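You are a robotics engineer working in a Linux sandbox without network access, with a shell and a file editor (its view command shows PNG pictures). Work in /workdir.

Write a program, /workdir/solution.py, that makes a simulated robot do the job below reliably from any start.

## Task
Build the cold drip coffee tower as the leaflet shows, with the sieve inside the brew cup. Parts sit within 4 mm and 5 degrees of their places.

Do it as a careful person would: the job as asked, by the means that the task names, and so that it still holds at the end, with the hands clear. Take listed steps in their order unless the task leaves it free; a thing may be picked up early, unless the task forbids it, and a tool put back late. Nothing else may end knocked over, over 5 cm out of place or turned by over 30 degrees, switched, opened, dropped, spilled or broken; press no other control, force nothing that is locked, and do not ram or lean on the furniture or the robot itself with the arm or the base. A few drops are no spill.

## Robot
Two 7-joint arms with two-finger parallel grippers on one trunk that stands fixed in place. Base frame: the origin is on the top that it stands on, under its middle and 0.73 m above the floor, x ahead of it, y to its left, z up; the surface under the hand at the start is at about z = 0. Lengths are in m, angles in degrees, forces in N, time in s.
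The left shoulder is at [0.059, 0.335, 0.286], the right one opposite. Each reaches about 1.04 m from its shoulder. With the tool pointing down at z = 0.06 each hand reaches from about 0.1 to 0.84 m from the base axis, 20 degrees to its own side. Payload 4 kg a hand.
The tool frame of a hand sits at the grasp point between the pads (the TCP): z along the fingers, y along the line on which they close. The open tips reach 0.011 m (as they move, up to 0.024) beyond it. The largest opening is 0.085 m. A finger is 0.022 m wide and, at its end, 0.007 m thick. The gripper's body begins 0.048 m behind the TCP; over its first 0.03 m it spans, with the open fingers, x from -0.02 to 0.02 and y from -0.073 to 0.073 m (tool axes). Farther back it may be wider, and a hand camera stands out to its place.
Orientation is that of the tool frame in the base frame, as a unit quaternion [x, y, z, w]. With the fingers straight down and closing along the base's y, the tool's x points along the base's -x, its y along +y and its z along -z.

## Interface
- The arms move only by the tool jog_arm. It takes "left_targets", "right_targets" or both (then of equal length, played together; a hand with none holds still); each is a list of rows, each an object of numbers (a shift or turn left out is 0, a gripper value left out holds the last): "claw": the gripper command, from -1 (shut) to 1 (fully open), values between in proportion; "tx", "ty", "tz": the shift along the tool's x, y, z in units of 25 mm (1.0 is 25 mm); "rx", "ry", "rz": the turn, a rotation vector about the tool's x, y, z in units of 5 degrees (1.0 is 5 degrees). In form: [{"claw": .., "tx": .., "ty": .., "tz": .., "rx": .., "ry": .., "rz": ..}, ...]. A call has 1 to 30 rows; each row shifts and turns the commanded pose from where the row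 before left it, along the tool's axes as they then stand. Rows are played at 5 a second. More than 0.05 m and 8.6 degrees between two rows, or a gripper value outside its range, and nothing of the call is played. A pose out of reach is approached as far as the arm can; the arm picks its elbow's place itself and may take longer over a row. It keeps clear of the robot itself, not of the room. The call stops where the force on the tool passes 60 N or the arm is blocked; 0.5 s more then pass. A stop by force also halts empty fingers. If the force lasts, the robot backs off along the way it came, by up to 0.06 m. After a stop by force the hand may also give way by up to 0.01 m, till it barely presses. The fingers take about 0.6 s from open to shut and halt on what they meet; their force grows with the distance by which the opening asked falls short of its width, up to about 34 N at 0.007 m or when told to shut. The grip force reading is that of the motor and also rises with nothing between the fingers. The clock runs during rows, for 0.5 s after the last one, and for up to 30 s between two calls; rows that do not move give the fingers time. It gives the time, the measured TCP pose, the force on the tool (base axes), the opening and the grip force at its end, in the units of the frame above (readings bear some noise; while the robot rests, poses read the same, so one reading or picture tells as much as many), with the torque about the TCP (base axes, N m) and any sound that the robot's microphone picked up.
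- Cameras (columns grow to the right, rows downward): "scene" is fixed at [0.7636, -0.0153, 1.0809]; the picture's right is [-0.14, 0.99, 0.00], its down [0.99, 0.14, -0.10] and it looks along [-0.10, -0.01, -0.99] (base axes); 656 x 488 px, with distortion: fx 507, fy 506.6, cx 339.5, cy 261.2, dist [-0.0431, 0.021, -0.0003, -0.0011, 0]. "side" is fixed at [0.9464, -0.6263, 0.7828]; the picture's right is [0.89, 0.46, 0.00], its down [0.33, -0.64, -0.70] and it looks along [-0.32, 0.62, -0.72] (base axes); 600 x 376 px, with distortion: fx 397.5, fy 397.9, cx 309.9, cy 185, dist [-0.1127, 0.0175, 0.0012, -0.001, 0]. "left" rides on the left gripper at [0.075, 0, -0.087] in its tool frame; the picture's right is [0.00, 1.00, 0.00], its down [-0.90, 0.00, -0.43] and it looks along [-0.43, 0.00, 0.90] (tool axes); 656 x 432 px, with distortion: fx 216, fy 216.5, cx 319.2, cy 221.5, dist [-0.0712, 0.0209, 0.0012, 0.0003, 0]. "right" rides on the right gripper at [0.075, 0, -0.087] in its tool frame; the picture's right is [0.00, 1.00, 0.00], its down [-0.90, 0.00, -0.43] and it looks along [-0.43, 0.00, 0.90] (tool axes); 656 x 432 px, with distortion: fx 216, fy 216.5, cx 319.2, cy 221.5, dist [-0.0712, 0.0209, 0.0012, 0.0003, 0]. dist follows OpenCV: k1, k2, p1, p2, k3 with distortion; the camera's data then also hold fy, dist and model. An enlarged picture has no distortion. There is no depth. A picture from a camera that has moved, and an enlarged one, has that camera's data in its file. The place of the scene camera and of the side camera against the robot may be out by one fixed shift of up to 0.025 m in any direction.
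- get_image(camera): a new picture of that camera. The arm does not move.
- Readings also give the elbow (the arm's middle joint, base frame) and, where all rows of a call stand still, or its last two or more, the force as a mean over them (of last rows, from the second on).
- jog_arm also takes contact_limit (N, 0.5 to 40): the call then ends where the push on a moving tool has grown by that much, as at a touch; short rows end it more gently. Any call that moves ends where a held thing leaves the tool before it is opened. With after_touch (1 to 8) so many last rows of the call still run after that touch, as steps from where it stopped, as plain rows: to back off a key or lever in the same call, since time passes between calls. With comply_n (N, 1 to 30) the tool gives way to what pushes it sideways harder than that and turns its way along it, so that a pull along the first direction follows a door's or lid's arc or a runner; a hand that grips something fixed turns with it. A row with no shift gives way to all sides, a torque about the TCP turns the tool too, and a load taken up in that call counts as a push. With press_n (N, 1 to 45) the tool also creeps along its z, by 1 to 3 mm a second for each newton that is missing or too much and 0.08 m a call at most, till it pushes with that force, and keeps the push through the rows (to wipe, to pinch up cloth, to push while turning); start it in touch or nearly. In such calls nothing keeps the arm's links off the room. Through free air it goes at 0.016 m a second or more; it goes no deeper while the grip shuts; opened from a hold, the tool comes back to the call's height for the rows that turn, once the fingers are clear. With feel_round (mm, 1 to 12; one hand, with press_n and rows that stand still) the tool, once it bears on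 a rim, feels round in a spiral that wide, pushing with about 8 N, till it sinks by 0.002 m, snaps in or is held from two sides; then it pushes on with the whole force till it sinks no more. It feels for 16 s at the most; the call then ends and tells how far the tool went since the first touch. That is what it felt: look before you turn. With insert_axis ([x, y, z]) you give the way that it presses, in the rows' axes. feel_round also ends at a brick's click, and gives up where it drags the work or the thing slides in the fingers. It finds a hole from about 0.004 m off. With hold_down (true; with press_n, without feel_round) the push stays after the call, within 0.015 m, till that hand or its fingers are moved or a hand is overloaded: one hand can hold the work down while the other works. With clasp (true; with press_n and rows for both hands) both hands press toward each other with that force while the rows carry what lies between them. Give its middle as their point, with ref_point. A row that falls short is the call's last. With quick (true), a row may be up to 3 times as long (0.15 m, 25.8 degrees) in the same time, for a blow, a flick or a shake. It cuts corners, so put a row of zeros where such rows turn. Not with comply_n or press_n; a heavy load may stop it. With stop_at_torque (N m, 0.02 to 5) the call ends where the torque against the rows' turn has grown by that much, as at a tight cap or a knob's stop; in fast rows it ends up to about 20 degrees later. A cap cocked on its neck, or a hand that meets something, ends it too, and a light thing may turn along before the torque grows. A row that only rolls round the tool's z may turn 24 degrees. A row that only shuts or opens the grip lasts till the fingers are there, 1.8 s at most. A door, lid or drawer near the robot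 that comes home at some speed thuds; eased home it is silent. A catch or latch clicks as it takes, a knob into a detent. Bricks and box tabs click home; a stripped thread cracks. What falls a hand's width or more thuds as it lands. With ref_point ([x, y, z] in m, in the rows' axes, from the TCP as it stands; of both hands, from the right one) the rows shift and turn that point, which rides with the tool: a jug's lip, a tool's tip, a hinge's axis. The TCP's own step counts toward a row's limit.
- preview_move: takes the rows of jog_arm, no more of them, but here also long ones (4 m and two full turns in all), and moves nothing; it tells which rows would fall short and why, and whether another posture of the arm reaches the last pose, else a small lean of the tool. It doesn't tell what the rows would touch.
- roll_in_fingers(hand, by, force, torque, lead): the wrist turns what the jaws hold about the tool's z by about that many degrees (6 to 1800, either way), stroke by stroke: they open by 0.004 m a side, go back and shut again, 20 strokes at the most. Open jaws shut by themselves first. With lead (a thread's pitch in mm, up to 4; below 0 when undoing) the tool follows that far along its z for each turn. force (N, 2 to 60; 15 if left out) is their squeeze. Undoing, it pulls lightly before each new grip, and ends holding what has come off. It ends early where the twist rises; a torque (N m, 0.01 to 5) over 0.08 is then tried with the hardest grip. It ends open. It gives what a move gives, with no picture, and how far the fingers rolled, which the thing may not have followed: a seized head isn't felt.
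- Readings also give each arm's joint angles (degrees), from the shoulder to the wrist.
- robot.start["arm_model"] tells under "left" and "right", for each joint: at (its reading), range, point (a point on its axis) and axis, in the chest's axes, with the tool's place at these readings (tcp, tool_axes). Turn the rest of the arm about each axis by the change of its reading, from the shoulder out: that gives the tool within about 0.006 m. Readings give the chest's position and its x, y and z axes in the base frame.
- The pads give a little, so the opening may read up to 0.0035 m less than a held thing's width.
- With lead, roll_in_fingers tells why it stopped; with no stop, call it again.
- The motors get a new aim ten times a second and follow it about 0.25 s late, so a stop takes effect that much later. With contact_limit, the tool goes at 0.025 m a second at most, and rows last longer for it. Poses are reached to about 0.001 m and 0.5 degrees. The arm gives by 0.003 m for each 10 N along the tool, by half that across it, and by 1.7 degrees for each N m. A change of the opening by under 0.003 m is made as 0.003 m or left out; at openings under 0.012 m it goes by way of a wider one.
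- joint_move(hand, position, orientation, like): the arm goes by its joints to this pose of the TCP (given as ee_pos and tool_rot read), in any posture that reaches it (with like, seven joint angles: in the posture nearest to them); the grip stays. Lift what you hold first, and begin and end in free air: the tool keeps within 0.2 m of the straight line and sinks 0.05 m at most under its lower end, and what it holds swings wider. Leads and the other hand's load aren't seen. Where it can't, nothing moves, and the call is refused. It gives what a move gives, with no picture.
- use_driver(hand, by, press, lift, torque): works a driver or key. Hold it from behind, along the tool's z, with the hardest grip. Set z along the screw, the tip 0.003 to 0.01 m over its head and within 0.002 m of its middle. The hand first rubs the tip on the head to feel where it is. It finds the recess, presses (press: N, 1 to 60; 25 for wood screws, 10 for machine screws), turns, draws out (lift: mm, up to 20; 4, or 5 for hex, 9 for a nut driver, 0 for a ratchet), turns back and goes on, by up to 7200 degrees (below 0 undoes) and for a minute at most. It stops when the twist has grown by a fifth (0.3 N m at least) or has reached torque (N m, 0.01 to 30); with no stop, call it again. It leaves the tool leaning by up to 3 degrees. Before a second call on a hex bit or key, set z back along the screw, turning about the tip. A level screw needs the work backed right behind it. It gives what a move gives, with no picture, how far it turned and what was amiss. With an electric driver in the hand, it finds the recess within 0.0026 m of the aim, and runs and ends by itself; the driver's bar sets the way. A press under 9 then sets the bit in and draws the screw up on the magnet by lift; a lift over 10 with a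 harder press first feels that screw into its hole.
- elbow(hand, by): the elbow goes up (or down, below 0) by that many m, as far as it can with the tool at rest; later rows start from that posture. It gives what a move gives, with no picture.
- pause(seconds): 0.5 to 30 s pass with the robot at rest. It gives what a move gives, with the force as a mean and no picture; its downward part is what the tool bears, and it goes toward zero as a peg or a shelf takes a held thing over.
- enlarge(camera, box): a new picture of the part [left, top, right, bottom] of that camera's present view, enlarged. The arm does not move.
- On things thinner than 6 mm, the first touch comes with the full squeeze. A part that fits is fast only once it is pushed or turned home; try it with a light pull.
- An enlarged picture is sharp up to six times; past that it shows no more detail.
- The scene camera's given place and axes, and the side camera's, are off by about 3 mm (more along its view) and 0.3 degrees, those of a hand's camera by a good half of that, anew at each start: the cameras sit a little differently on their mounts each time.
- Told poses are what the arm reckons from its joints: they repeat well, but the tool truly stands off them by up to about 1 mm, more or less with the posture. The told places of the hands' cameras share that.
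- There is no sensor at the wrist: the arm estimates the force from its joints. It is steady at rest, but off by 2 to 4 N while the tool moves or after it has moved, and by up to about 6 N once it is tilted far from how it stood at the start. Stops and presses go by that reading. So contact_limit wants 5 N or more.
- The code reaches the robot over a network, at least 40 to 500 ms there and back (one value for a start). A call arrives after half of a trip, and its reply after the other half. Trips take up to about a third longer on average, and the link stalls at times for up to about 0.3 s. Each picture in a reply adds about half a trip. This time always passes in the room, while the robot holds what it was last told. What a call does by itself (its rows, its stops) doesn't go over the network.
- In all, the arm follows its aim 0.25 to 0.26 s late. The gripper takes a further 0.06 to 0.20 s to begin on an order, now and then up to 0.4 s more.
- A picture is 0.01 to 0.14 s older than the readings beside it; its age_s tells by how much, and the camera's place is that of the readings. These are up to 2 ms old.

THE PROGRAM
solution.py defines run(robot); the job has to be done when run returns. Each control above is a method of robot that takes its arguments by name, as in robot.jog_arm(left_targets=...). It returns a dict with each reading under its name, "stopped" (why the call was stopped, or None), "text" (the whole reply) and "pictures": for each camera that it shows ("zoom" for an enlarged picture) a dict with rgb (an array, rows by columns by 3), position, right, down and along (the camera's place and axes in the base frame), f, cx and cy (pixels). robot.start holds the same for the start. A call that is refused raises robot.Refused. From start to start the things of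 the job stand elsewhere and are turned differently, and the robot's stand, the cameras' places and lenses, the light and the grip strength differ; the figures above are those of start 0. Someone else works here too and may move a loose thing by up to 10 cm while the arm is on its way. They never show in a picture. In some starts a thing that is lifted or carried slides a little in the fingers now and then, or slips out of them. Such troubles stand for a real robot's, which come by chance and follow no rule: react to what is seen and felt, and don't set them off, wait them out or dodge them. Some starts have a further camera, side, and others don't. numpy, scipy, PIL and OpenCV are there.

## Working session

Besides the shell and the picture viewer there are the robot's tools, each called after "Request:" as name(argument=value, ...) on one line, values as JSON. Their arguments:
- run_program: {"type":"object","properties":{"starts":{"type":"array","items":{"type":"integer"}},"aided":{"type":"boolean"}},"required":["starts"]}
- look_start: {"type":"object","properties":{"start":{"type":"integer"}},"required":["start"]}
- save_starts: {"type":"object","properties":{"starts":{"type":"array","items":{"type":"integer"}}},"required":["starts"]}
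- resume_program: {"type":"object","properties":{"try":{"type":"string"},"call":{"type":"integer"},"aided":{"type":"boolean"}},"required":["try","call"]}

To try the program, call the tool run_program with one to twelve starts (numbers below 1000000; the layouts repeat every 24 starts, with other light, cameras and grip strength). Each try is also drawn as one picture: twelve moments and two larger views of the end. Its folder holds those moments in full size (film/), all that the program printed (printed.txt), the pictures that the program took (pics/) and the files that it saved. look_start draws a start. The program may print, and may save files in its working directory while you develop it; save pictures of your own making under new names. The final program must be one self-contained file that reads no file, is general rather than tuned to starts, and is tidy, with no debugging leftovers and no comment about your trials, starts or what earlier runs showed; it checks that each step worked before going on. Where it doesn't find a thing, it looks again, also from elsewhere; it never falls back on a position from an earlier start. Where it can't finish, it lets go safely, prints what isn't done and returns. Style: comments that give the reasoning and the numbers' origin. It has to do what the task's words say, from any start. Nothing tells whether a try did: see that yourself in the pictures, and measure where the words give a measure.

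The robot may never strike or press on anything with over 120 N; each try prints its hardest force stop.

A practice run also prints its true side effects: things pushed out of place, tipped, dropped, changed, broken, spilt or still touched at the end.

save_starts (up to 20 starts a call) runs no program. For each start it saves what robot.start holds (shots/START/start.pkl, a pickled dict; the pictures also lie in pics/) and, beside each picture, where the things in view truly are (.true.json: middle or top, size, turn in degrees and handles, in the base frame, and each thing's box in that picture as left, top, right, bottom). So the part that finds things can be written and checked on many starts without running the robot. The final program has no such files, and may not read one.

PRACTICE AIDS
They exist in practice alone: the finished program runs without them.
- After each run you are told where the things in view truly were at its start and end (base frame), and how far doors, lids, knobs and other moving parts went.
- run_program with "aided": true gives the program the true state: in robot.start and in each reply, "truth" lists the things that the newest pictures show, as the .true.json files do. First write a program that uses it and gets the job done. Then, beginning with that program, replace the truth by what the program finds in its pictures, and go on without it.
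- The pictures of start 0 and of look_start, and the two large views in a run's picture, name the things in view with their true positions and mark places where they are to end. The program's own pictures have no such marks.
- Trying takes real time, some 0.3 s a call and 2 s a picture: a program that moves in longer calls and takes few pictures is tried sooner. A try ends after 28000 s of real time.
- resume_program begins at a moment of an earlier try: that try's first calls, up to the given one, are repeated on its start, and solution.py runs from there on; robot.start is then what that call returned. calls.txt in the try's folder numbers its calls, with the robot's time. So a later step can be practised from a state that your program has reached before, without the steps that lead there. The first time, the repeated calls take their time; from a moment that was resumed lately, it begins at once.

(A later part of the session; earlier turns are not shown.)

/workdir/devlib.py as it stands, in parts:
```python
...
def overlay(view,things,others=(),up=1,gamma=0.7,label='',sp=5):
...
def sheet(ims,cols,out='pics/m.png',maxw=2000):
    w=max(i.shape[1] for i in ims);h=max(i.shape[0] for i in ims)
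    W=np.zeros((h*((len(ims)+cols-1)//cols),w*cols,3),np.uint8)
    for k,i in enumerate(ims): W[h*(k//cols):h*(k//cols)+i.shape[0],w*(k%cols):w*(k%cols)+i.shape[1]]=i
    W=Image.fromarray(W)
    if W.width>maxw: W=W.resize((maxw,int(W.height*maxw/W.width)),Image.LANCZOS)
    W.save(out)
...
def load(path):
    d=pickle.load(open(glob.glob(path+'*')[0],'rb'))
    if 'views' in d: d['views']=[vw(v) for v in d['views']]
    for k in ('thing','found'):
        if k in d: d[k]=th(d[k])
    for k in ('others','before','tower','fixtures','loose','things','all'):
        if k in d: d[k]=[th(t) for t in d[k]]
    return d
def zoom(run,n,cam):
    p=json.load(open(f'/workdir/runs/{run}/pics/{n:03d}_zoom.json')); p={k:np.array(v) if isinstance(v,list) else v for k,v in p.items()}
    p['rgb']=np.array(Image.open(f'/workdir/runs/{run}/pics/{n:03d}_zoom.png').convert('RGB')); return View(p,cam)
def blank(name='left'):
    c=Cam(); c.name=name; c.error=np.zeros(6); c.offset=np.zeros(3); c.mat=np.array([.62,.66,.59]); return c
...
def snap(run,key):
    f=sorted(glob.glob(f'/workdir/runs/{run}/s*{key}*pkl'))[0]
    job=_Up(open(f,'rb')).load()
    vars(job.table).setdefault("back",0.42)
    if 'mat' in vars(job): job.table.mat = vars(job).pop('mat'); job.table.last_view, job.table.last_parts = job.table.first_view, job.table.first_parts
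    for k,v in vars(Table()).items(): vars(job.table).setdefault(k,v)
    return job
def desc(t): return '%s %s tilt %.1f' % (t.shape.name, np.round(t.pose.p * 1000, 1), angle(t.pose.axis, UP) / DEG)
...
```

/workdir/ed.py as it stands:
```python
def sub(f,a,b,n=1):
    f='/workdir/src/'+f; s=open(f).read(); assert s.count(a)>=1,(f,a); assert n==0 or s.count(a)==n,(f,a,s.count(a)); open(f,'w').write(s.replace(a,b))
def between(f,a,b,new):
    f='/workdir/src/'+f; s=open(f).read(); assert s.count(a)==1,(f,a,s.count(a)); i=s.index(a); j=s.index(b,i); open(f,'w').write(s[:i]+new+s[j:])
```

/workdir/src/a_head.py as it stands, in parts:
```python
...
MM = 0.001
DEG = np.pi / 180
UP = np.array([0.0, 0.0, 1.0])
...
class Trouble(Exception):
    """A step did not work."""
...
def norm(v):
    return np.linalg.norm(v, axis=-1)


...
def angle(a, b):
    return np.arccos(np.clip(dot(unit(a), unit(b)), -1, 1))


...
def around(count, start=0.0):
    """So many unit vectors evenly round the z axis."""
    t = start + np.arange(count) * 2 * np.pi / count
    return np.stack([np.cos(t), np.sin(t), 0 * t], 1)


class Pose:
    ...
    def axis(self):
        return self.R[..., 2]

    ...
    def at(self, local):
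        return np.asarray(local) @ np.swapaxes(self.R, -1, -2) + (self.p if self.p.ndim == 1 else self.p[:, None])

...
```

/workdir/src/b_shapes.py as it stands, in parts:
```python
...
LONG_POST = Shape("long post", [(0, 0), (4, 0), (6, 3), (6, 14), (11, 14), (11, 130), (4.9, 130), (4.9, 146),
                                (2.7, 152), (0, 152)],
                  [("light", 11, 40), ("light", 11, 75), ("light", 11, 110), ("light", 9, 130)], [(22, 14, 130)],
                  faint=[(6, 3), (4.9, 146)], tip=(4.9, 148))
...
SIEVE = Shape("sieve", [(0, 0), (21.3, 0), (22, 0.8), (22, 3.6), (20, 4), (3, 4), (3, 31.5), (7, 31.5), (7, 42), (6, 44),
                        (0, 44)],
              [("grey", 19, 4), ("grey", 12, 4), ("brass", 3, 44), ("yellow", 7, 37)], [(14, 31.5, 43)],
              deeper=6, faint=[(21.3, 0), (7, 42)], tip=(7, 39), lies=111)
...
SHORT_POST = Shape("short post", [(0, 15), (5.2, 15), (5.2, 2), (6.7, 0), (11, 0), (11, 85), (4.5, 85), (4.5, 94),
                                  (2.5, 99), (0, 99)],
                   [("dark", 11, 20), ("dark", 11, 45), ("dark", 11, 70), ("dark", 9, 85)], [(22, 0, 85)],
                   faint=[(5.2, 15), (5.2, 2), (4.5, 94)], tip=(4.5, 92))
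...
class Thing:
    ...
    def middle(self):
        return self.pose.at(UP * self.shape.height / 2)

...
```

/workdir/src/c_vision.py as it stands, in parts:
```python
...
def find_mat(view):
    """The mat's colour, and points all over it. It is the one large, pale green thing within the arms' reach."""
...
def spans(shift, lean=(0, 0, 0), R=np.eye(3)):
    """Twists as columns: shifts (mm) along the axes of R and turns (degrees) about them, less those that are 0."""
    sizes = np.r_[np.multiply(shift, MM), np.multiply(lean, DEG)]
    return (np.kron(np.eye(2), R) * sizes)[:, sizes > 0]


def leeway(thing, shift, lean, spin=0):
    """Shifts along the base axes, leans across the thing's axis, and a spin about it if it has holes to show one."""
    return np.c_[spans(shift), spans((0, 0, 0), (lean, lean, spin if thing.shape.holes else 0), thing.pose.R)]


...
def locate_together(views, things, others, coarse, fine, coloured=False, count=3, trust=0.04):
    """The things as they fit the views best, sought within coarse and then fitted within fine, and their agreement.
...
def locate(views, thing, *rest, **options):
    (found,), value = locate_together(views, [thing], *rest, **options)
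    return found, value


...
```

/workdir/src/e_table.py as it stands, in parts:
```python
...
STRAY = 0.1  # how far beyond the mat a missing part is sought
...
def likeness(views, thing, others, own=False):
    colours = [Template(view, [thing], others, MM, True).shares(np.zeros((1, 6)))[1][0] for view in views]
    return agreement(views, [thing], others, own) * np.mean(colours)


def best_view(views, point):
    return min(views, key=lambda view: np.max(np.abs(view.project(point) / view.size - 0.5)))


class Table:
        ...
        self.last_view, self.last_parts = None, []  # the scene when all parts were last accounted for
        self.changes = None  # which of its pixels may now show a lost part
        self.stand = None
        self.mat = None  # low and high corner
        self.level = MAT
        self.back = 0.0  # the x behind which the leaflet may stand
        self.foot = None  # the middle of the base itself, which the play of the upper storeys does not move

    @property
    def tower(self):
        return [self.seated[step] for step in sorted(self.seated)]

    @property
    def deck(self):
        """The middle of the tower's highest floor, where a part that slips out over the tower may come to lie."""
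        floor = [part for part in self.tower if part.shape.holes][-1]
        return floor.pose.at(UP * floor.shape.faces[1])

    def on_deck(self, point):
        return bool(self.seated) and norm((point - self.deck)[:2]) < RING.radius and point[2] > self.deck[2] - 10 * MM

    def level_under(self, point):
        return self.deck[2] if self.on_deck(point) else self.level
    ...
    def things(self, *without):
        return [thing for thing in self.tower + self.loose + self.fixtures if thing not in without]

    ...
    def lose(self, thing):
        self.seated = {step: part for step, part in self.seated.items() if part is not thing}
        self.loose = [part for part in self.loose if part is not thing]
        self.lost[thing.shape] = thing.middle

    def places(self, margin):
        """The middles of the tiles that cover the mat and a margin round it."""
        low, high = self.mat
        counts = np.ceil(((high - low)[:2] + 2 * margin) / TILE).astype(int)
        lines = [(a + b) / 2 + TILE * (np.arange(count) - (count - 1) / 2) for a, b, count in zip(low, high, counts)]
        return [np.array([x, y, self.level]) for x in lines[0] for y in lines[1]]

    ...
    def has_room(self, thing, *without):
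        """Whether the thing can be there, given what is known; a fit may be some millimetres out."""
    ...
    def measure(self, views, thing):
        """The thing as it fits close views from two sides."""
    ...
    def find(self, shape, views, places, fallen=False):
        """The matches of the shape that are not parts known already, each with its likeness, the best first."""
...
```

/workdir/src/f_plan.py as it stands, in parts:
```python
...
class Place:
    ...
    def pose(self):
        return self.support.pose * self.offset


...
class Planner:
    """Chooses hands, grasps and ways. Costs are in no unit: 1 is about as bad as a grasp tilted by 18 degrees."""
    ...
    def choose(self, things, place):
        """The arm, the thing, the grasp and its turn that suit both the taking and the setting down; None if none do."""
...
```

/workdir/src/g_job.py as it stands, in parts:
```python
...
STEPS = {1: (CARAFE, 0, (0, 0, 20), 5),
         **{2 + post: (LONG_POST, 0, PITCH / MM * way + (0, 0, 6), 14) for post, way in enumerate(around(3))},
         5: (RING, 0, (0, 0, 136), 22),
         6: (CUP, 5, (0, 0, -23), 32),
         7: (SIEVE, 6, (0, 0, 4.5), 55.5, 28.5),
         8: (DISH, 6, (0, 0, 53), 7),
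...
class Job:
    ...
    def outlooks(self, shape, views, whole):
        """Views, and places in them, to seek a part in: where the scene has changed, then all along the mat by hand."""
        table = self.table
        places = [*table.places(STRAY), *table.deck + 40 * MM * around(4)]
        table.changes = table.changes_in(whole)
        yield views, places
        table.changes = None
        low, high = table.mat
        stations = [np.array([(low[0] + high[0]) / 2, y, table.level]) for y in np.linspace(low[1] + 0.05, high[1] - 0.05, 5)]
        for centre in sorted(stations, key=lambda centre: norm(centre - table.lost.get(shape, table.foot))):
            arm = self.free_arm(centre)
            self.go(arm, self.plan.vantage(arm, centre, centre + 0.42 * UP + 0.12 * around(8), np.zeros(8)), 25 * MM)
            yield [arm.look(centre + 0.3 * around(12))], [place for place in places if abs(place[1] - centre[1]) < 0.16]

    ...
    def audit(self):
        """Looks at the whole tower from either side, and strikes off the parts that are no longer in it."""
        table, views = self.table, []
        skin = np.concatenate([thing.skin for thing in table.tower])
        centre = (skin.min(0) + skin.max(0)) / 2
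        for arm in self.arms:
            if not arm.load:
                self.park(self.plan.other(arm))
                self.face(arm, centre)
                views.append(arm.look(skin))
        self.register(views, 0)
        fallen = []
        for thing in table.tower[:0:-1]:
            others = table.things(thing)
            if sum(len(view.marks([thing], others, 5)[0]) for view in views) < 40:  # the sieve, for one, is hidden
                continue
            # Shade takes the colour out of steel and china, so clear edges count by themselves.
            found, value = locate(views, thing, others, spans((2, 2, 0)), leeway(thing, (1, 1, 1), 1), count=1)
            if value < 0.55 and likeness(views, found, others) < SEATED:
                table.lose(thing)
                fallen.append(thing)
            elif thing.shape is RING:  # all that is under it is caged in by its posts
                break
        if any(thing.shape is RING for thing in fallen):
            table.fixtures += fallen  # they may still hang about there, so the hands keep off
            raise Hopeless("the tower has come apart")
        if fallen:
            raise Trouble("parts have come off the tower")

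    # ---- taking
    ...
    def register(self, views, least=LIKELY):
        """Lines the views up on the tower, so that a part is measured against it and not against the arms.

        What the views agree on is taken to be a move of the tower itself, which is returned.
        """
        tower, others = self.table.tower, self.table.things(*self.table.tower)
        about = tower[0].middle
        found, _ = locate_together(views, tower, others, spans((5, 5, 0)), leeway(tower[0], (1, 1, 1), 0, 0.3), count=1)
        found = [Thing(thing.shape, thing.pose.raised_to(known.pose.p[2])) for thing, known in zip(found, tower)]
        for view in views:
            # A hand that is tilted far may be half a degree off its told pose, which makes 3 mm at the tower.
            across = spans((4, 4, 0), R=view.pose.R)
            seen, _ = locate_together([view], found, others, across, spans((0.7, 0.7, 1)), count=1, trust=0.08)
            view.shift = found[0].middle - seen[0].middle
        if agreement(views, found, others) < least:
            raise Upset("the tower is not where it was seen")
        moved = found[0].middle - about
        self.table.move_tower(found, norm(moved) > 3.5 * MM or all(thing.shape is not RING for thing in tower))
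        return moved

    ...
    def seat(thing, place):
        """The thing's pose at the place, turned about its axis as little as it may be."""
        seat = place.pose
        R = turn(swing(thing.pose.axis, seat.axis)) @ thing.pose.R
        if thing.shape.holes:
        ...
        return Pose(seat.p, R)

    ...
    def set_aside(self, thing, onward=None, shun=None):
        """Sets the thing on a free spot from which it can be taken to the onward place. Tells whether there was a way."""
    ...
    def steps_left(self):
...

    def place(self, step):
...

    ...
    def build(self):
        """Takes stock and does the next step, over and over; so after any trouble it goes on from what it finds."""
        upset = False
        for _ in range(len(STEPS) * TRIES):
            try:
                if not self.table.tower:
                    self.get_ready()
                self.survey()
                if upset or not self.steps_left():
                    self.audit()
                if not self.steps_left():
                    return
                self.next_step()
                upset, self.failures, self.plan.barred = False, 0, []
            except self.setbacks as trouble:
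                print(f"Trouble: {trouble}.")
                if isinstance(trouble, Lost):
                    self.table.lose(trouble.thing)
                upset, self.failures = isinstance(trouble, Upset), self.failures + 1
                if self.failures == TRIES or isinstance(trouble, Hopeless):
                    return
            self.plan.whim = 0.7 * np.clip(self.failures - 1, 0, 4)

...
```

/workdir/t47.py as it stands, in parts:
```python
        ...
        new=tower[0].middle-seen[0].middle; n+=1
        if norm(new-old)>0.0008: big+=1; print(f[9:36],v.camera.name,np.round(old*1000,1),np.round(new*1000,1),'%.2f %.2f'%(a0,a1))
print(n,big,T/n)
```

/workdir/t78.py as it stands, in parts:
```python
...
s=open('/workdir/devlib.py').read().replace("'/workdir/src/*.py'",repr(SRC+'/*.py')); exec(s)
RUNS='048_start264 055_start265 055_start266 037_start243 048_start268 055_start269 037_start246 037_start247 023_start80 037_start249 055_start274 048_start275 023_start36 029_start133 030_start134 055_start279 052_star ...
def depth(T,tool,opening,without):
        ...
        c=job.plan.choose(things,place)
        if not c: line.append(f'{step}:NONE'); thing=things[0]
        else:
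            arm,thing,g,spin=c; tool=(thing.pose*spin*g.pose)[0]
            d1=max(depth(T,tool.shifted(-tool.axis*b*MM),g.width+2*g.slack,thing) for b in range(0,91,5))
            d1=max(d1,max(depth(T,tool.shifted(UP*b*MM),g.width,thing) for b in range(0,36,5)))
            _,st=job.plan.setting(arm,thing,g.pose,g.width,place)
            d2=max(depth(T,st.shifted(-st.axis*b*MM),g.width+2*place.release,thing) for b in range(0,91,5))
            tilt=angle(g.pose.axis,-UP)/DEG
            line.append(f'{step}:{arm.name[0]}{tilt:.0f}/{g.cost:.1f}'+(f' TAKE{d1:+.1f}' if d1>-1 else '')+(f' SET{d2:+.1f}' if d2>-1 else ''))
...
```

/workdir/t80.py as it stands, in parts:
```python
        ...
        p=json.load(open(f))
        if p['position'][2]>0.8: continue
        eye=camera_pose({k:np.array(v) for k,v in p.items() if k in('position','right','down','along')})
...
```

View /workdir/pics/m.png

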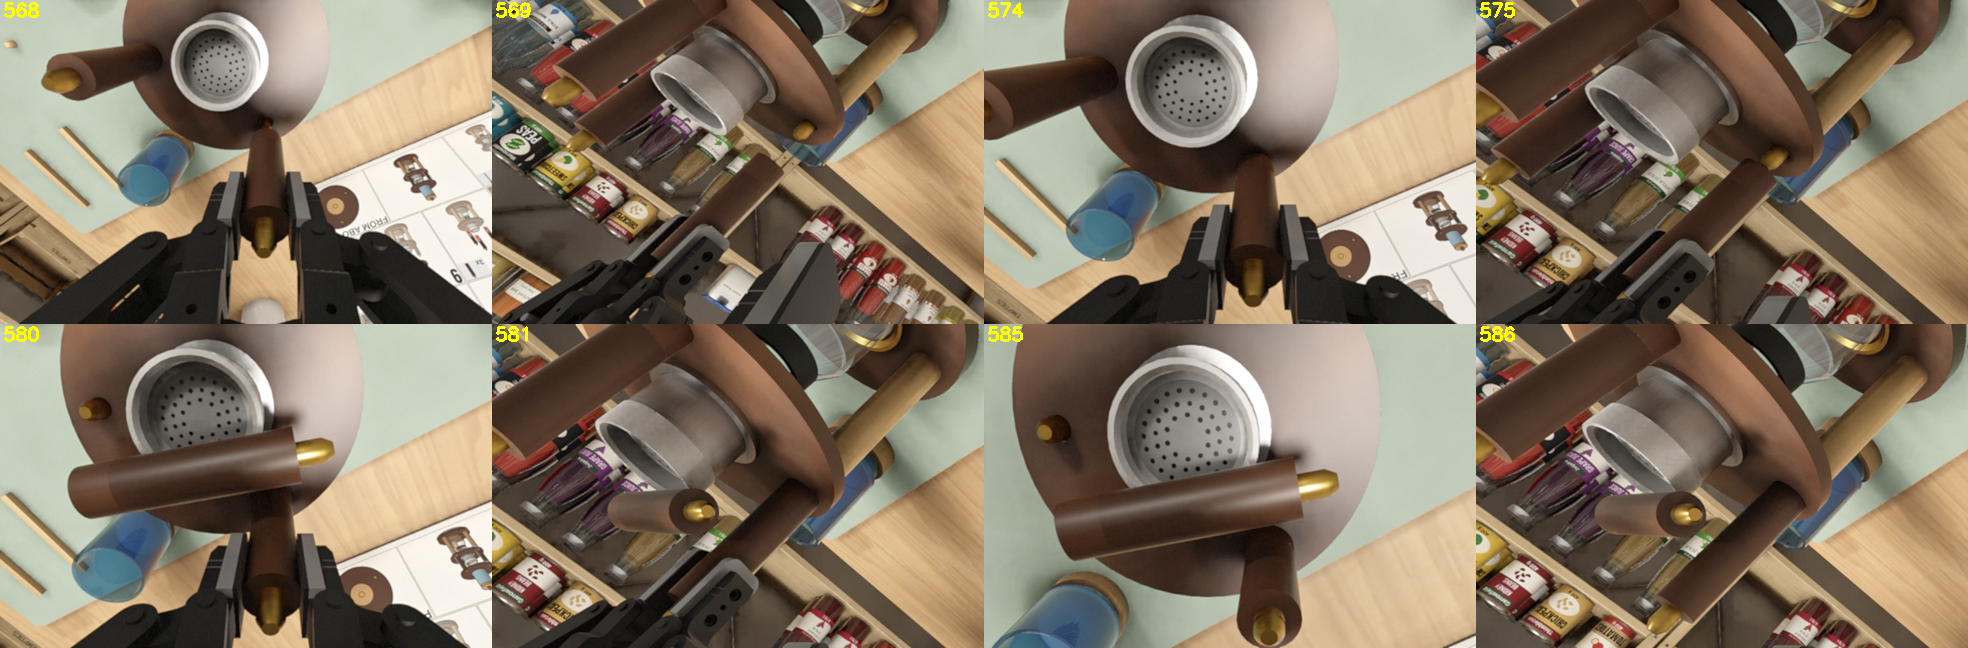

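```bash
cd /workdir && cat > e1.py <<'E'
from ed import *
sub('e_table.py','''    def on_deck(self, point):''','''    @property
    def crown(self):
        """The middle of the top of what stands on the tower's axis; a post can come to lie across that rim, too."""
        part = [part for part in self.tower if part.shape not in (LONG_POST, SHORT_POST, SIEVE)][-1]
        return part.pose.at(UP * part.shape.height)

    def on_deck(self, point):''')
sub('g_job.py','''*table.deck + 40 * MM * around(4)]''','''*table.deck + 40 * MM * around(4), table.crown]''')
sub('g_job.py','''        if fallen:
            raise Trouble("parts''','''        if fallen:
            table.last_view = None  # it may have been taken after they fell
            raise Trouble("parts''')
sub('g_job.py','''                if upset or not self.steps_left():
                    self.audit()
''','''                # The short posts stand loose on their pins, so the top ring is fetched only once all three are seen there.
                if upset or self.steps_left()[:1] in ([], [12]):
                    self.audit()
''')
E
python e1.py && cat > t82.py <<'E'
from devlib import *
run='059_start326'
job=snap('030_start134','ready'); T=job.table; job.plan=Planner(T,job.arms); T.seated=T.seated or dict(enumerate(vars(T).pop('tower')))
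for step in range(1,12):
    t=[t for t in T.loose if t.shape is STEPS[step][0]]; t=t[-1] if step==5 and t[-1].middle[1]>0 else t[0]; t.pose=job.place(step).pose; T.seat(step,t)
post=[t for t in T.tower if t.shape is SHORT_POST and t.middle[1]>0.1][0]; T.lose(post); T.last_view=None; T.changes=None
cam=blank('scene'); vs=[zoom(run,n,cam) for n in range(587,596) if os.path.exists(f'runs/{run}/pics/{n}_zoom.json') and json.load(open(f'runs/{run}/pics/{n}_zoom.json'))['position'][2]>0.8]
print(len(vs)); cam.mat=find_mat(vs[-1])[0]; vs=vs[:-1]
v=best_view(vs,T.foot); f,val=locate_together([v],T.tower,(),spans((30,30,0)),spans((2,2,0)),count=3)
cam.offset=T.tower[0].middle-f[0].middle; print('offset',cam.offset,val, 'crown',T.crown)
t0=time.time(); r=T.find(SHORT_POST,vs,[*T.places(STRAY),*T.deck+40*MM*around(4),T.crown],fallen=True); print('%.0fs'%(time.time()-t0))
for t,val in r[:6]: print(desc(t),(t.middle*1000).round(),t.pose.axis.round(2),'%.2f'%val)
x=r[0][0]
hs=[zoom(run,n,blank(nm)) for n,nm in((585,'left'),(586,'right'))]
for h in hs: h.camera.mat=cam.mat
job.register(hs,0); m=T.measure(hs,x); print('measured',desc(m),m.middle,m.pose.axis,[likeness([h],m,T.things(),own=True) for h in hs],T.has_room(m))
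sheet([overlay(v,[x],T.things(),1)]+[overlay(h,[m],T.things(),1) for h in hs],3)
T.loose.append(m); c=job.plan.choose([m],job.place(job.steps_left()[0])); print(c and (c[0].name,angle(c[2].pose.axis,-UP)/DEG,c[2].cost))
E
timeout 200 python t82.py
```

```text
5
offset [-0.0073 -0.0165  0.    ] 0.6220936910057729 crown [0.5506 0.0749 0.1969]
43s
short post [528.4 124.  164.9] tilt 90.0 [513.  77. 165.] [-0.32 -0.95  0.  ] 0.73
short post [546.4 127.7 207.9] tilt 90.0 [530.  81. 208.] [-0.33 -0.94 -0.  ] 0.73
short post [546.8 126.6 207.9] tilt 90.0 [530.  80. 208.] [-0.34 -0.94  0.  ] 0.71
short post [534.7 125.8 178.9] tilt 81.9 [521.  79. 186.] [-0.28 -0.95  0.14] 0.69
short post [532.1 125.3 172.8] tilt 81.5 [519.  78. 180.] [-0.27 -0.95  0.15] 0.68
short post [532.5 124.9 174.4] tilt 82.0 [519.  78. 181.] [-0.28 -0.95  0.14] 0.65
measured short post [511.9  96.1 107.9] tilt 180.0 [0.5119 0.0961 0.0584] [ 0.  0. -1.] [np.float64(0.0), np.float64(0.024479746804941728)] False
None
```

View /workdir/pics/m.png

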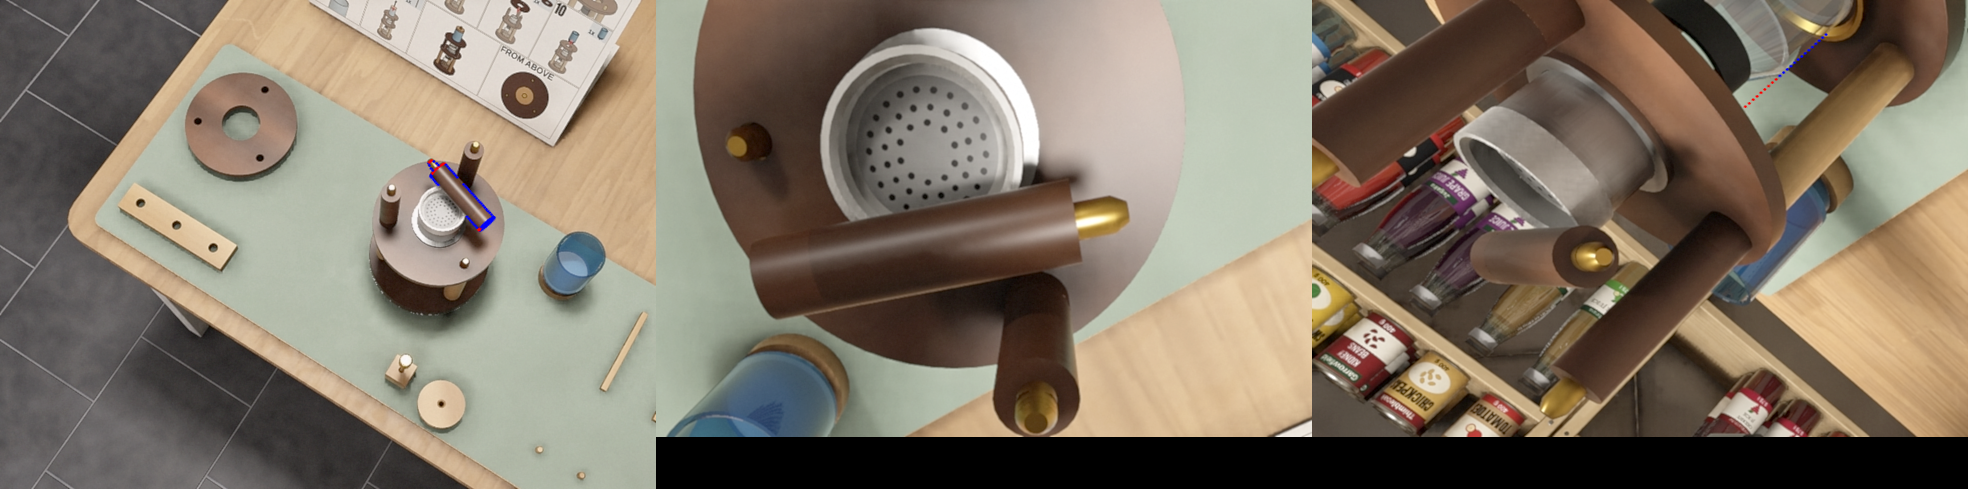

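```bash
cd /workdir && python - <<'E'
s=open('t82.py').read()
a=s.index("t0=time.time(); r=T.find"); b=s.index("hs=[zoom")
s=s[:a]+"r=T.find(SHORT_POST,vs,[T.crown],fallen=True); x=r[0][0]; print(desc(x),r[0][1])\n"+s[b:]
s+="""
if not c:
    out=[]; job.take=lambda ch,sp: out.append(ch) or ch[0]; job.set_down=lambda *a:None; job.goal=lambda *a:None
    print('aside',job.set_aside(m,job.place(job.steps_left()[0])), out and (out[0][0].name,angle(out[0][2].pose.axis,-UP)/DEG,out[0][2].cost))
T.loose.remove(m); hs=[zoom(run,n,blank(nm)) for n,nm in((618,'left'),(586,'right'))]
for h in hs: h.camera.mat=cam.mat
job.register(hs,0); f,v=locate(hs,post,T.things(),spans((2,2,0)),leeway(post,(1,1,1),1),count=1); print('audit of the empty pin',v,likeness(hs,f,T.things()))
"""
open('t83.py','w').write(s)
E
(timeout 200 python t83.py > t83.txt 2>&1 &) ; python t80.py 059_start329 820 2404 | awk 'NR%2==0' | head -60; cp pics/m.png pics/m329.png; sleep 25; cat t83.txt
```

```text
473 820.9 521_zoom.json tool [442. 102. 256.] axis [ 0.26 -0.   -0.97]
477 828.1 525_zoom.json tool [562. 246. 251.] axis [-0.13 -0.44 -0.89]
485 846.2 533_zoom.json tool [611. 225. 197.] axis [ 0.14 -0.02 -0.99]
488 849.3 536_zoom.json tool [681. 226. 177.] axis [ 0.14 -0.02 -0.99]
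501 872.6 550_zoom.json tool [579.  26. 276.] axis [ 0.12 -0.06 -0.99]
504 877.0 553_zoom.json tool [579.  27. 251.] axis [ 0.11 -0.07 -0.99]
510 885.0 559_zoom.json tool [580.  26. 233.] axis [ 0.11 -0.07 -0.99]
515 893.5 564_zoom.json tool [569.  33. 322.] axis [ 0.11 -0.07 -0.99]
525 915.6 575_zoom.json tool [447. 117. 255.] axis [ 0.2  -0.21 -0.96]
542 996.5 593_zoom.json tool [432.  97. 254.] axis [ 0.2  -0.21 -0.96]
546 1009.4 597_zoom.json tool [432.  98. 256.] axis [ 0.2  -0.22 -0.95]
565 1091.0 617_zoom.json tool [436.  82. 255.] axis [ 0.2  -0.21 -0.96]
570 1106.0 623_zoom.json tool [436.  83. 255.] axis [ 0.2  -0.22 -0.96]
576 1145.4 629_zoom.json tool [546. 155. 155.] axis [-0.19 -0.68 -0.71]
581 1150.9 634_zoom.json tool [497. 205. 135.] axis [-0.18 -0.68 -0.71]
613 1229.1 668_zoom.json tool [436. 119. 168.] axis [-0.03 -0.56 -0.83]
633 1318.7 689_zoom.json tool [427.  59. 172.] axis [ 0.16 -0.45 -0.88]
639 1336.9 695_zoom.json tool [444.  98. 174.] axis [ 0.42  0.03 -0.91]
660 1427.2 717_zoom.json tool [430.  52. 173.] axis [ 0.16 -0.45 -0.88]
665 1442.2 722_zoom.json tool [443. 158. 169.] axis [-0.03 -0.56 -0.83]
689 1537.4 747_zoom.json tool [420.  38. 172.] axis [ 0.16 -0.45 -0.88]
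697 1555.5 755_zoom.json tool [431. 144. 169.] axis [-0.03 -0.56 -0.82]
719 1647.3 779_zoom.json tool [415.  50. 254.] axis [ 0.2  -0.21 -0.96]
723 1660.2 783_zoom.json tool [413.  51. 256.] axis [ 0.21 -0.22 -0.95]
743 1751.9 804_zoom.json tool [404.  35. 253.] axis [ 0.2  -0.21 -0.96]
747 1766.4 808_zoom.json tool [401.  35. 255.] axis [ 0.2  -0.22 -0.95]
769 1859.9 831_zoom.json tool [408.  25. 255.] axis [ 0.2  -0.21 -0.96]
774 1875.0 836_zoom.json tool [408.  26. 255.] axis [ 0.2  -0.22 -0.95]
795 1946.2 857_zoom.json tool [502. 245. 324.] axis [-0.13 -0.43 -0.89]
797 1948.6 859_zoom.json tool [502. 245. 324.] axis [-0.13 -0.43 -0.89]
800 1954.0 862_zoom.json tool [485. -11. 398.] axis [ 0.3   0.02 -0.95]
802 1956.3 864_zoom.json tool [485. -11. 398.] axis [ 0.3   0.02 -0.95]
805 1960.7 868_zoom.json tool [508.  15. 405.] axis [ 0.2  -0.09 -0.98]
807 1963.0 870_zoom.json tool [508.  15. 406.] axis [ 0.2  -0.09 -0.98]
811 1998.2 874_zoom.json tool [402.  15. 253.] axis [ 0.29 -0.01 -0.96]
815 2012.1 878_zoom.json tool [397.  18. 254.] axis [ 0.29 -0.01 -0.96]
834 2080.1 898_zoom.json tool [503. 246. 325.] axis [-0.13 -0.43 -0.89]
836 2082.3 900_zoom.json tool [503. 246. 325.] axis [-0.13 -0.43 -0.89]
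839 2087.6 903_zoom.json tool [485. -11. 398.] axis [ 0.3   0.02 -0.95]
841 2089.9 905_zoom.json tool [485. -10. 398.] axis [ 0.3   0.02 -0.95]
844 2094.3 908_zoom.json tool [508.  15. 406.] axis [ 0.2  -0.09 -0.98]
846 2096.5 910_zoom.json tool [508.  15. 406.] axis [ 0.2  -0.09 -0.98]
850 2129.2 914_zoom.json tool [482.  -2. 323.] axis [ 0.25 -0.04 -0.97]
854 2135.9 918_zoom.json tool [461. -20. 359.] axis [ 0.25 -0.03 -0.97]
858 2141.9 922_zoom.json tool [493.  12. 362.] axis [ 0.26 -0.04 -0.97]
863 2152.9 927_zoom.json tool [572.  36. 328.] axis [ 0.2   0.12 -0.97]
867 2173.3 931_zoom.json tool [433. -12. 236.] axis [ 0.2   0.21 -0.96]
871 2187.2 936_zoom.json tool [432. -13. 233.] axis [ 0.19  0.21 -0.96]
893 2254.7 958_zoom.json tool [ 501. -298.  323.] axis [-0.13  0.43 -0.89]
895 2256.9 960_zoom.json tool [ 501. -298.  323.] axis [-0.13  0.43 -0.89]
899 2263.0 964_zoom.json tool [ 501. -298.  323.] axis [-0.13  0.43 -0.89]
901 2265.1 966_zoom.json tool [ 501. -298.  323.] axis [-0.13  0.43 -0.89]
904 2269.2 969_zoom.json tool [ 501. -298.  323.] axis [-0.13  0.43 -0.89]
906 2271.3 971_zoom.json tool [ 501. -298.  323.] axis [-0.13  0.43 -0.89]
911 2304.5 977_zoom.json tool [448. -39. 234.] axis [ 0.28 -0.   -0.96]
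915 2317.7 981_zoom.json tool [444. -41. 234.] axis [ 0.29 -0.01 -0.96]
926 2369.7 992_zoom.json tool [459. -36. 235.] axis [ 0.2   0.22 -0.95]
5
offset [-0.0073 -0.0165  0.    ] 0.6220936910057729 crown [0.5506 0.0749 0.1969]
short post [546.4 127.7 207.9] tilt 90.0 0.7267789886163143
measured short post [544.9 127.6 206.9] tilt 90.0 [0.5285 0.0808 0.2068] [-0.3313 -0.9435 -0.0008] [np.float64(0.7616314077458916), np.float64(0.5948409579918494)] True
('left', np.float64(45.00000000000001), np.float64(5.996428571428571))
audit of the empty pin 0.43183978414004826 0.3389341495205237
```

View /workdir/pics/m329.png

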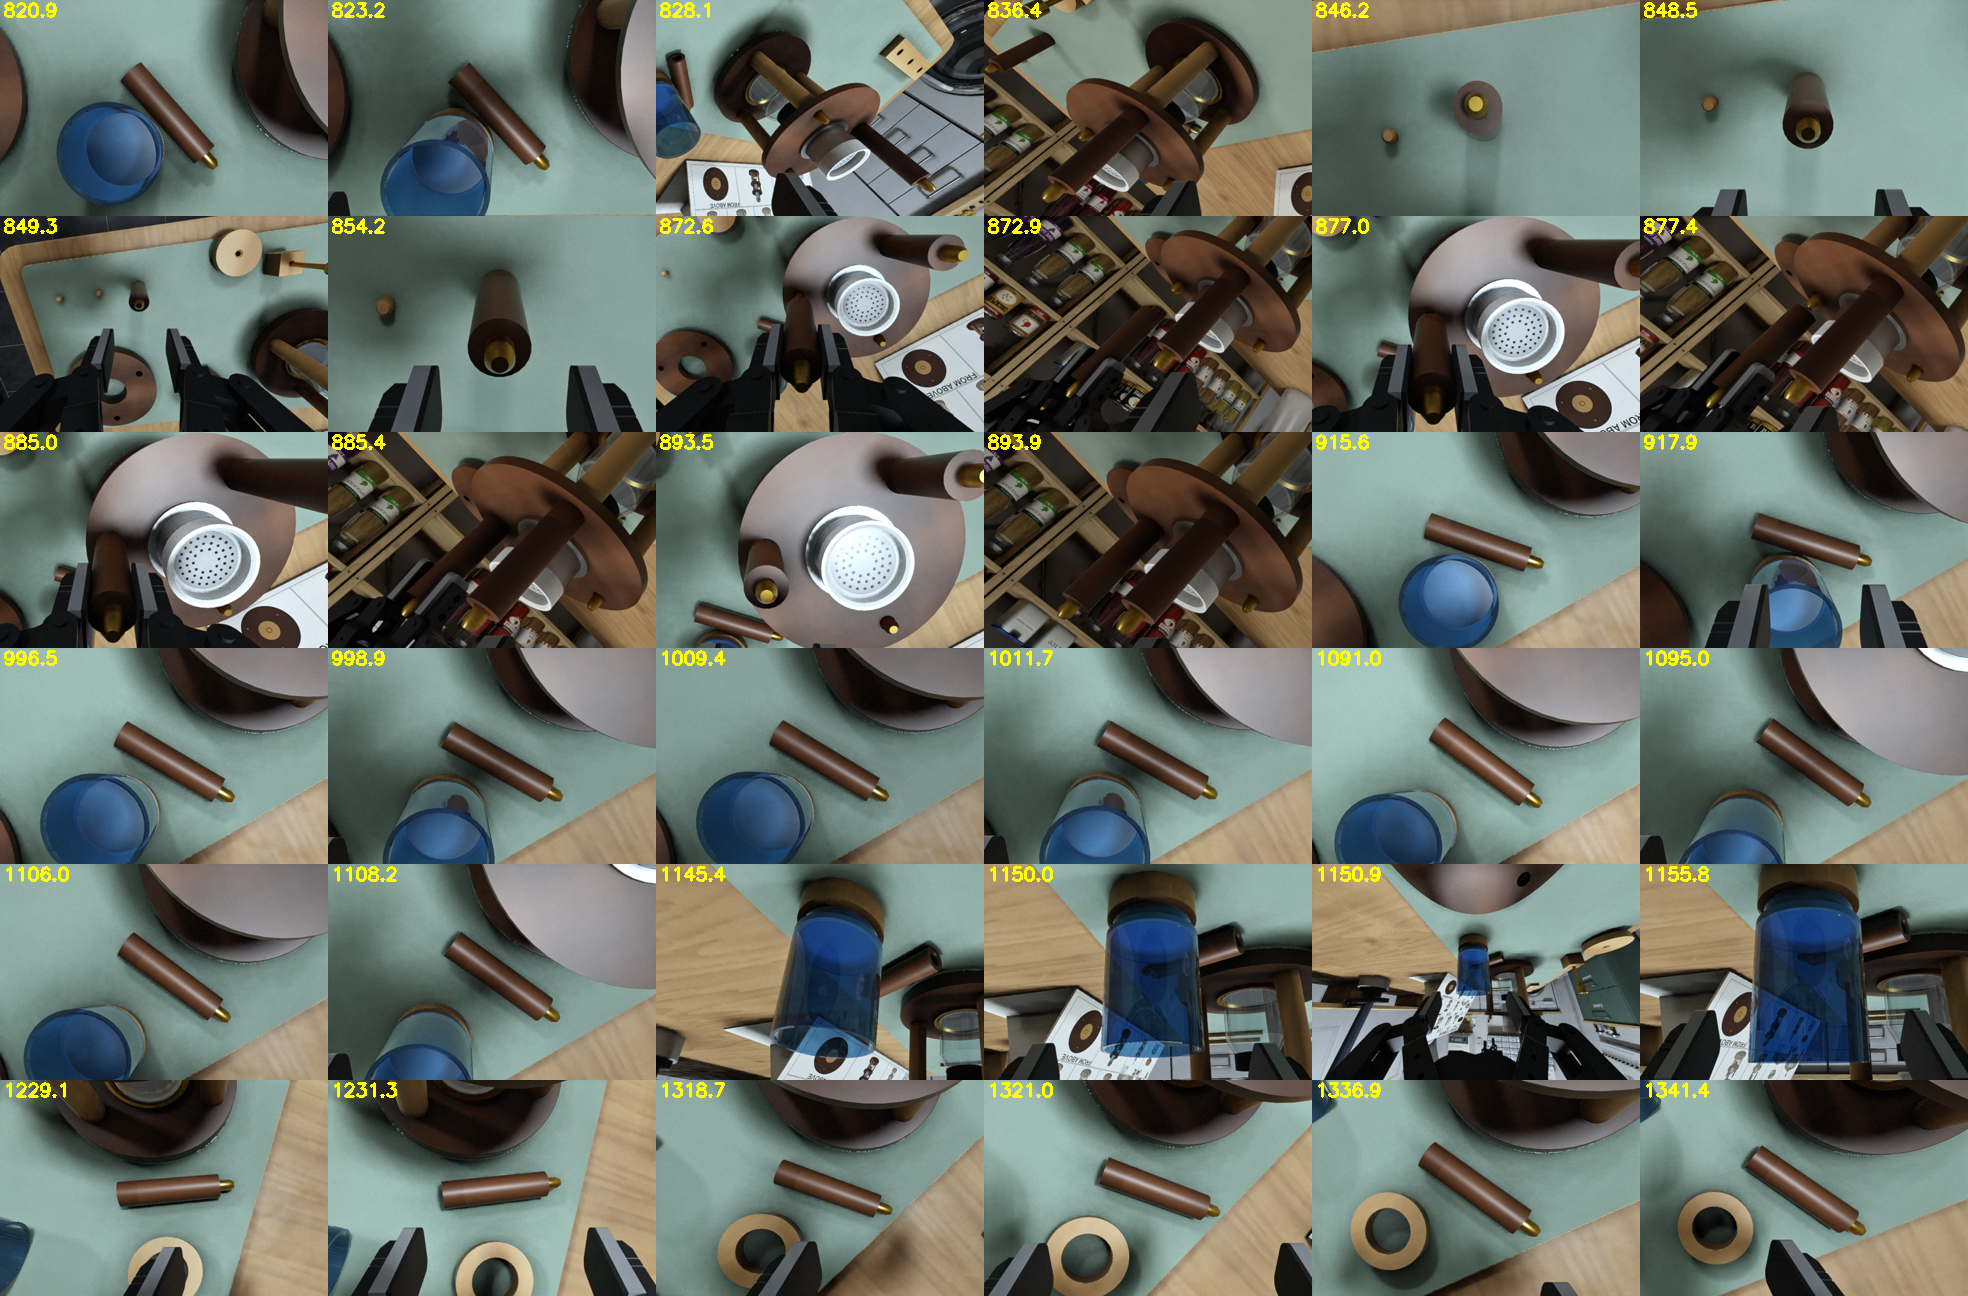

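```bash
cd /workdir && cat > t84.py <<'E'
from devlib import *
run='059_start329'
job=snap('048_start281','ready'); T=job.table; job.plan=Planner(T,job.arms)
for step in range(1,12):
    t=[t for t in T.loose if t.shape is STEPS[step][0]]; t=sorted(t,key=lambda t:t.middle[1])[0]; t.pose=job.place(step).pose; T.seat(step,t)
posts=[T.seated.pop(s) for s in (9,10,11)]
def V(n,nm):
    v=zoom(run,n,blank(nm)); return v
if sys.argv[1]=='audit':
    for a,b in ((525,None),(857,None)):
        fs=[n for n in range(a,a+6) if os.path.exists(f'runs/{run}/pics/{n}_zoom.json')]
    hs=[V(525,'left'),V([n for n in range(526,533) if os.path.exists(f'runs/{run}/pics/{n}_zoom.json')][0],'right')]
    for h in hs: h.camera.mat=job.arms[0].camera.mat
    job.register(hs,0)
    for p in posts:
        f,v=locate(hs,p,T.things(),spans((2,2,0)),leeway(p,(1,1,1),1),count=1); print(desc(p),'%.2f %.2f'%(v,likeness(hs,f,T.things())))
    sys.exit()
T.seated[9],T.seated[10]=posts[:2]
out=[]
for n,m,guess in ((575,None,(0.50,0.095)),(593,None,(0.49,0.08)),(617,None,(0.485,0.07)),(689,None,(0.48,0.07)),(747,None,(0.47,0.06)),(804,None,(0.46,0.04)),(874,None,(0.45,0.02))):
    v=V(n,'left'); v.camera.mat=job.arms[0].camera.mat
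    r=T.find(SHORT_POST,[v],[np.r_[guess,T.level]],fallen=True); x=r[0][0]
    print(n,(x.middle*1000).round(),x.pose.axis.round(2),'%.2f'%r[0][1],'d %.0f'%(norm((x.middle-T.foot)[:2])*1000),flush=True); out.append((x.pose.p,x.pose.R))
pickle.dump(out,open('p329.pkl','wb'))
E
(timeout 100 python t84.py audit > t84a.txt 2>&1 &) ; timeout 150 python t84.py find; cat t84a.txt
```

```text
575 [509. 111.  20.] [ 0.75  0.66 -0.  ] 0.76 d 142
593 [485.  82.  20.] [-0.87 -0.49 -0.  ] 0.72 d 125
617 [489.  67.  20.] [-0.92 -0.4  -0.  ] 0.71 d 110
689 [471.  66.  20.] [-0.9  -0.44  0.  ] 0.79 d 120
747 [463.  45.  20.] [-0.9  -0.43 -0.  ] 0.82 d 111
804 [454.  19.  20.] [-0.81 -0.59  0.  ] 0.70 d 105
874 [447. -13.  20.] [-0.51 -0.86 -0.  ] 0.78 d 104
short post [580.2 -76.8 153.7] tilt 0.0 0.43 0.39
short post [580.5  27.1 153.7] tilt 0.0 0.41 0.32
short post [490.4 -24.6 153.7] tilt 0.0 0.45 0.19
```

```bash
cd /workdir && md5sum solution.py old/final_e.py && diff -r src old/src_057 | head -120 && cat mk.sh && ls old | tail -20
```

```text
e907b88e74a19651c96954876c152721  solution.py
e907b88e74a19651c96954876c152721  old/final_e.py
diff -r src/e_table.py old/src_057/e_table.py
45,50d44
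<     @property
<     def crown(self):
<         """The middle of the top of what stands on the tower's axis; a post can come to lie across that rim, too."""
<         part = [part for part in self.tower if part.shape not in (LONG_POST, SHORT_POST, SIEVE)][-1]
<         return part.pose.at(UP * part.shape.height)
< 
diff -r src/g_job.py old/src_057/g_job.py
176c176
<         places = [*table.places(STRAY), *table.deck + 40 * MM * around(4), table.crown]
---
>         places = [*table.places(STRAY), *table.deck + 40 * MM * around(4)]
224d223
<             table.last_view = None  # it may have been taken after they fell
589,590c588
<                 # The short posts stand loose on their pins, so the top ring is fetched only once all three are seen there.
<                 if upset or self.steps_left()[:1] in ([], [12]):
---
>                 if upset or not self.steps_left():
#!/bin/bash
# mk.sh [extra files]: builds solution.py; with no argument the clean program
cd /workdir; cat src/*.py "$@" > solution.py; python -m py_compile solution.py
devlib1.py
final_a.py
final_b.py
final_c.py
final_d.py
final_e.py
src1
src_026
src_027
src_032
src_033
src_037
src_048
src_050
src_053pre
src_056
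src_057
```

```bash
cd /workdir && nproc && ls -d tries/* 2>/dev/null | tail -5; ls | head -150 | tr '\n' ' '; echo; for d in $(ls -d */05[6-9]_start* 2>/dev/null); do echo $d $(stat -c '%w | %y' $d | cut -c12-19,49-58) $(tail -1 $d/calls.txt | cut -c1-60); done
```

```text
2
__pycache__ bench.py cal9.pkl dev devlib.py drift.py e1.py ed.py fitm.py meas1.py mk.sh mont.py none.txt old p329.pkl pics res.py runs shots showpk.py sl.py sm.py solution.py src start0 sum.py sum2.py sz.py t1.py t10.py t11.py t12.py t13.py t14.py t15.py t16.py t17.py t18.py t19.py t2.py t20.py t21.py t22.py t23.py t24.py t25.py t26.py t27.py t28.py t29.py t3.py t30.py t31.py t32.py t33.py t34.py t35.py t36.py t37.py t38.py t39.py t4.py t40.py t41.py t42.py t43.py t44.py t45.py t46.py t47.py t48.py t5.py t50.py t51.py t52.py t53.py t54.py t55.py t6.py t60.py t61.py t62.py t63.py t64.py t65.py t66.py t67.py t68.py t69.py t69b.py t7.py t70.py t71.py t72.py t73.py t74.py t75.py t76.py t77.py t78.py t78_new.txt t78_new0.txt t78_old.txt t79.py t8.py t80.py t81.py t82.py t83.py t83.txt t84.py t84a.txt t9.py 
runs/056_start309 02:04:05 02:28:27. 641 1125.3 s jog_arm
runs/056_start310 02:04:03 02:32:44. 754 1373.1 s jog_arm
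runs/056_start311 02:03:47 02:29:10. 718 1104.3 s jog_arm
runs/056_start312 02:03:50 02:30:21. 770 1190.6 s jog_arm
runs/056_start313 02:03:49 02:35:08. 762 1481.1 s jog_arm
runs/056_start314 02:03:45 02:28:23. 745 1111.2 s jog_arm
runs/057_start309 03:22:43 03:54:55. 774 1390.3 s jog_arm
runs/057_start315 03:22:42 03:49:54. 746 1089.7 s jog_arm
runs/057_start316 03:22:58 03:52:19. 788 1182.7 s jog_arm
runs/057_start317 03:22:57 03:51:18. 787 1204.2 s jog_arm
runs/057_start318 03:22:44 03:53:56. 759 1339.8 s jog_arm
runs/057_start319 03:22:44 03:51:38. 716 1196.0 s jog_arm
runs/058_start320 04:03:12 04:31:59. 747 1500.0 s jog_arm
runs/058_start321 04:03:12 04:30:54. 875 1344.8 s jog_arm
runs/058_start322 04:02:55 04:25:21. 697 1060.3 s jog_arm
runs/058_start323 04:02:55 04:29:54. 824 1280.8 s jog_arm
runs/058_start324 04:02:54 04:25:06. 689 1024.6 s jog_arm
runs/058_start325 04:02:54 04:28:03. 748 1215.6 s jog_arm
runs/059_start326 04:33:40 05:25:15. 1357 2220.9 s jog_arm
runs/059_start327 04:33:25 04:59:05. 702 1070.5 s jog_arm
runs/059_start328 04:33:27 05:00:52. 747 1249.8 s jog_arm
runs/059_start329 04:33:26 05:37:42. 927 2403.7 s jog_arm
runs/059_start330 04:33:27 04:59:59. 731 1171.9 s jog_arm
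runs/059_start331 04:33:40 05:00:38. 743 1209.4 s jog_arm
```

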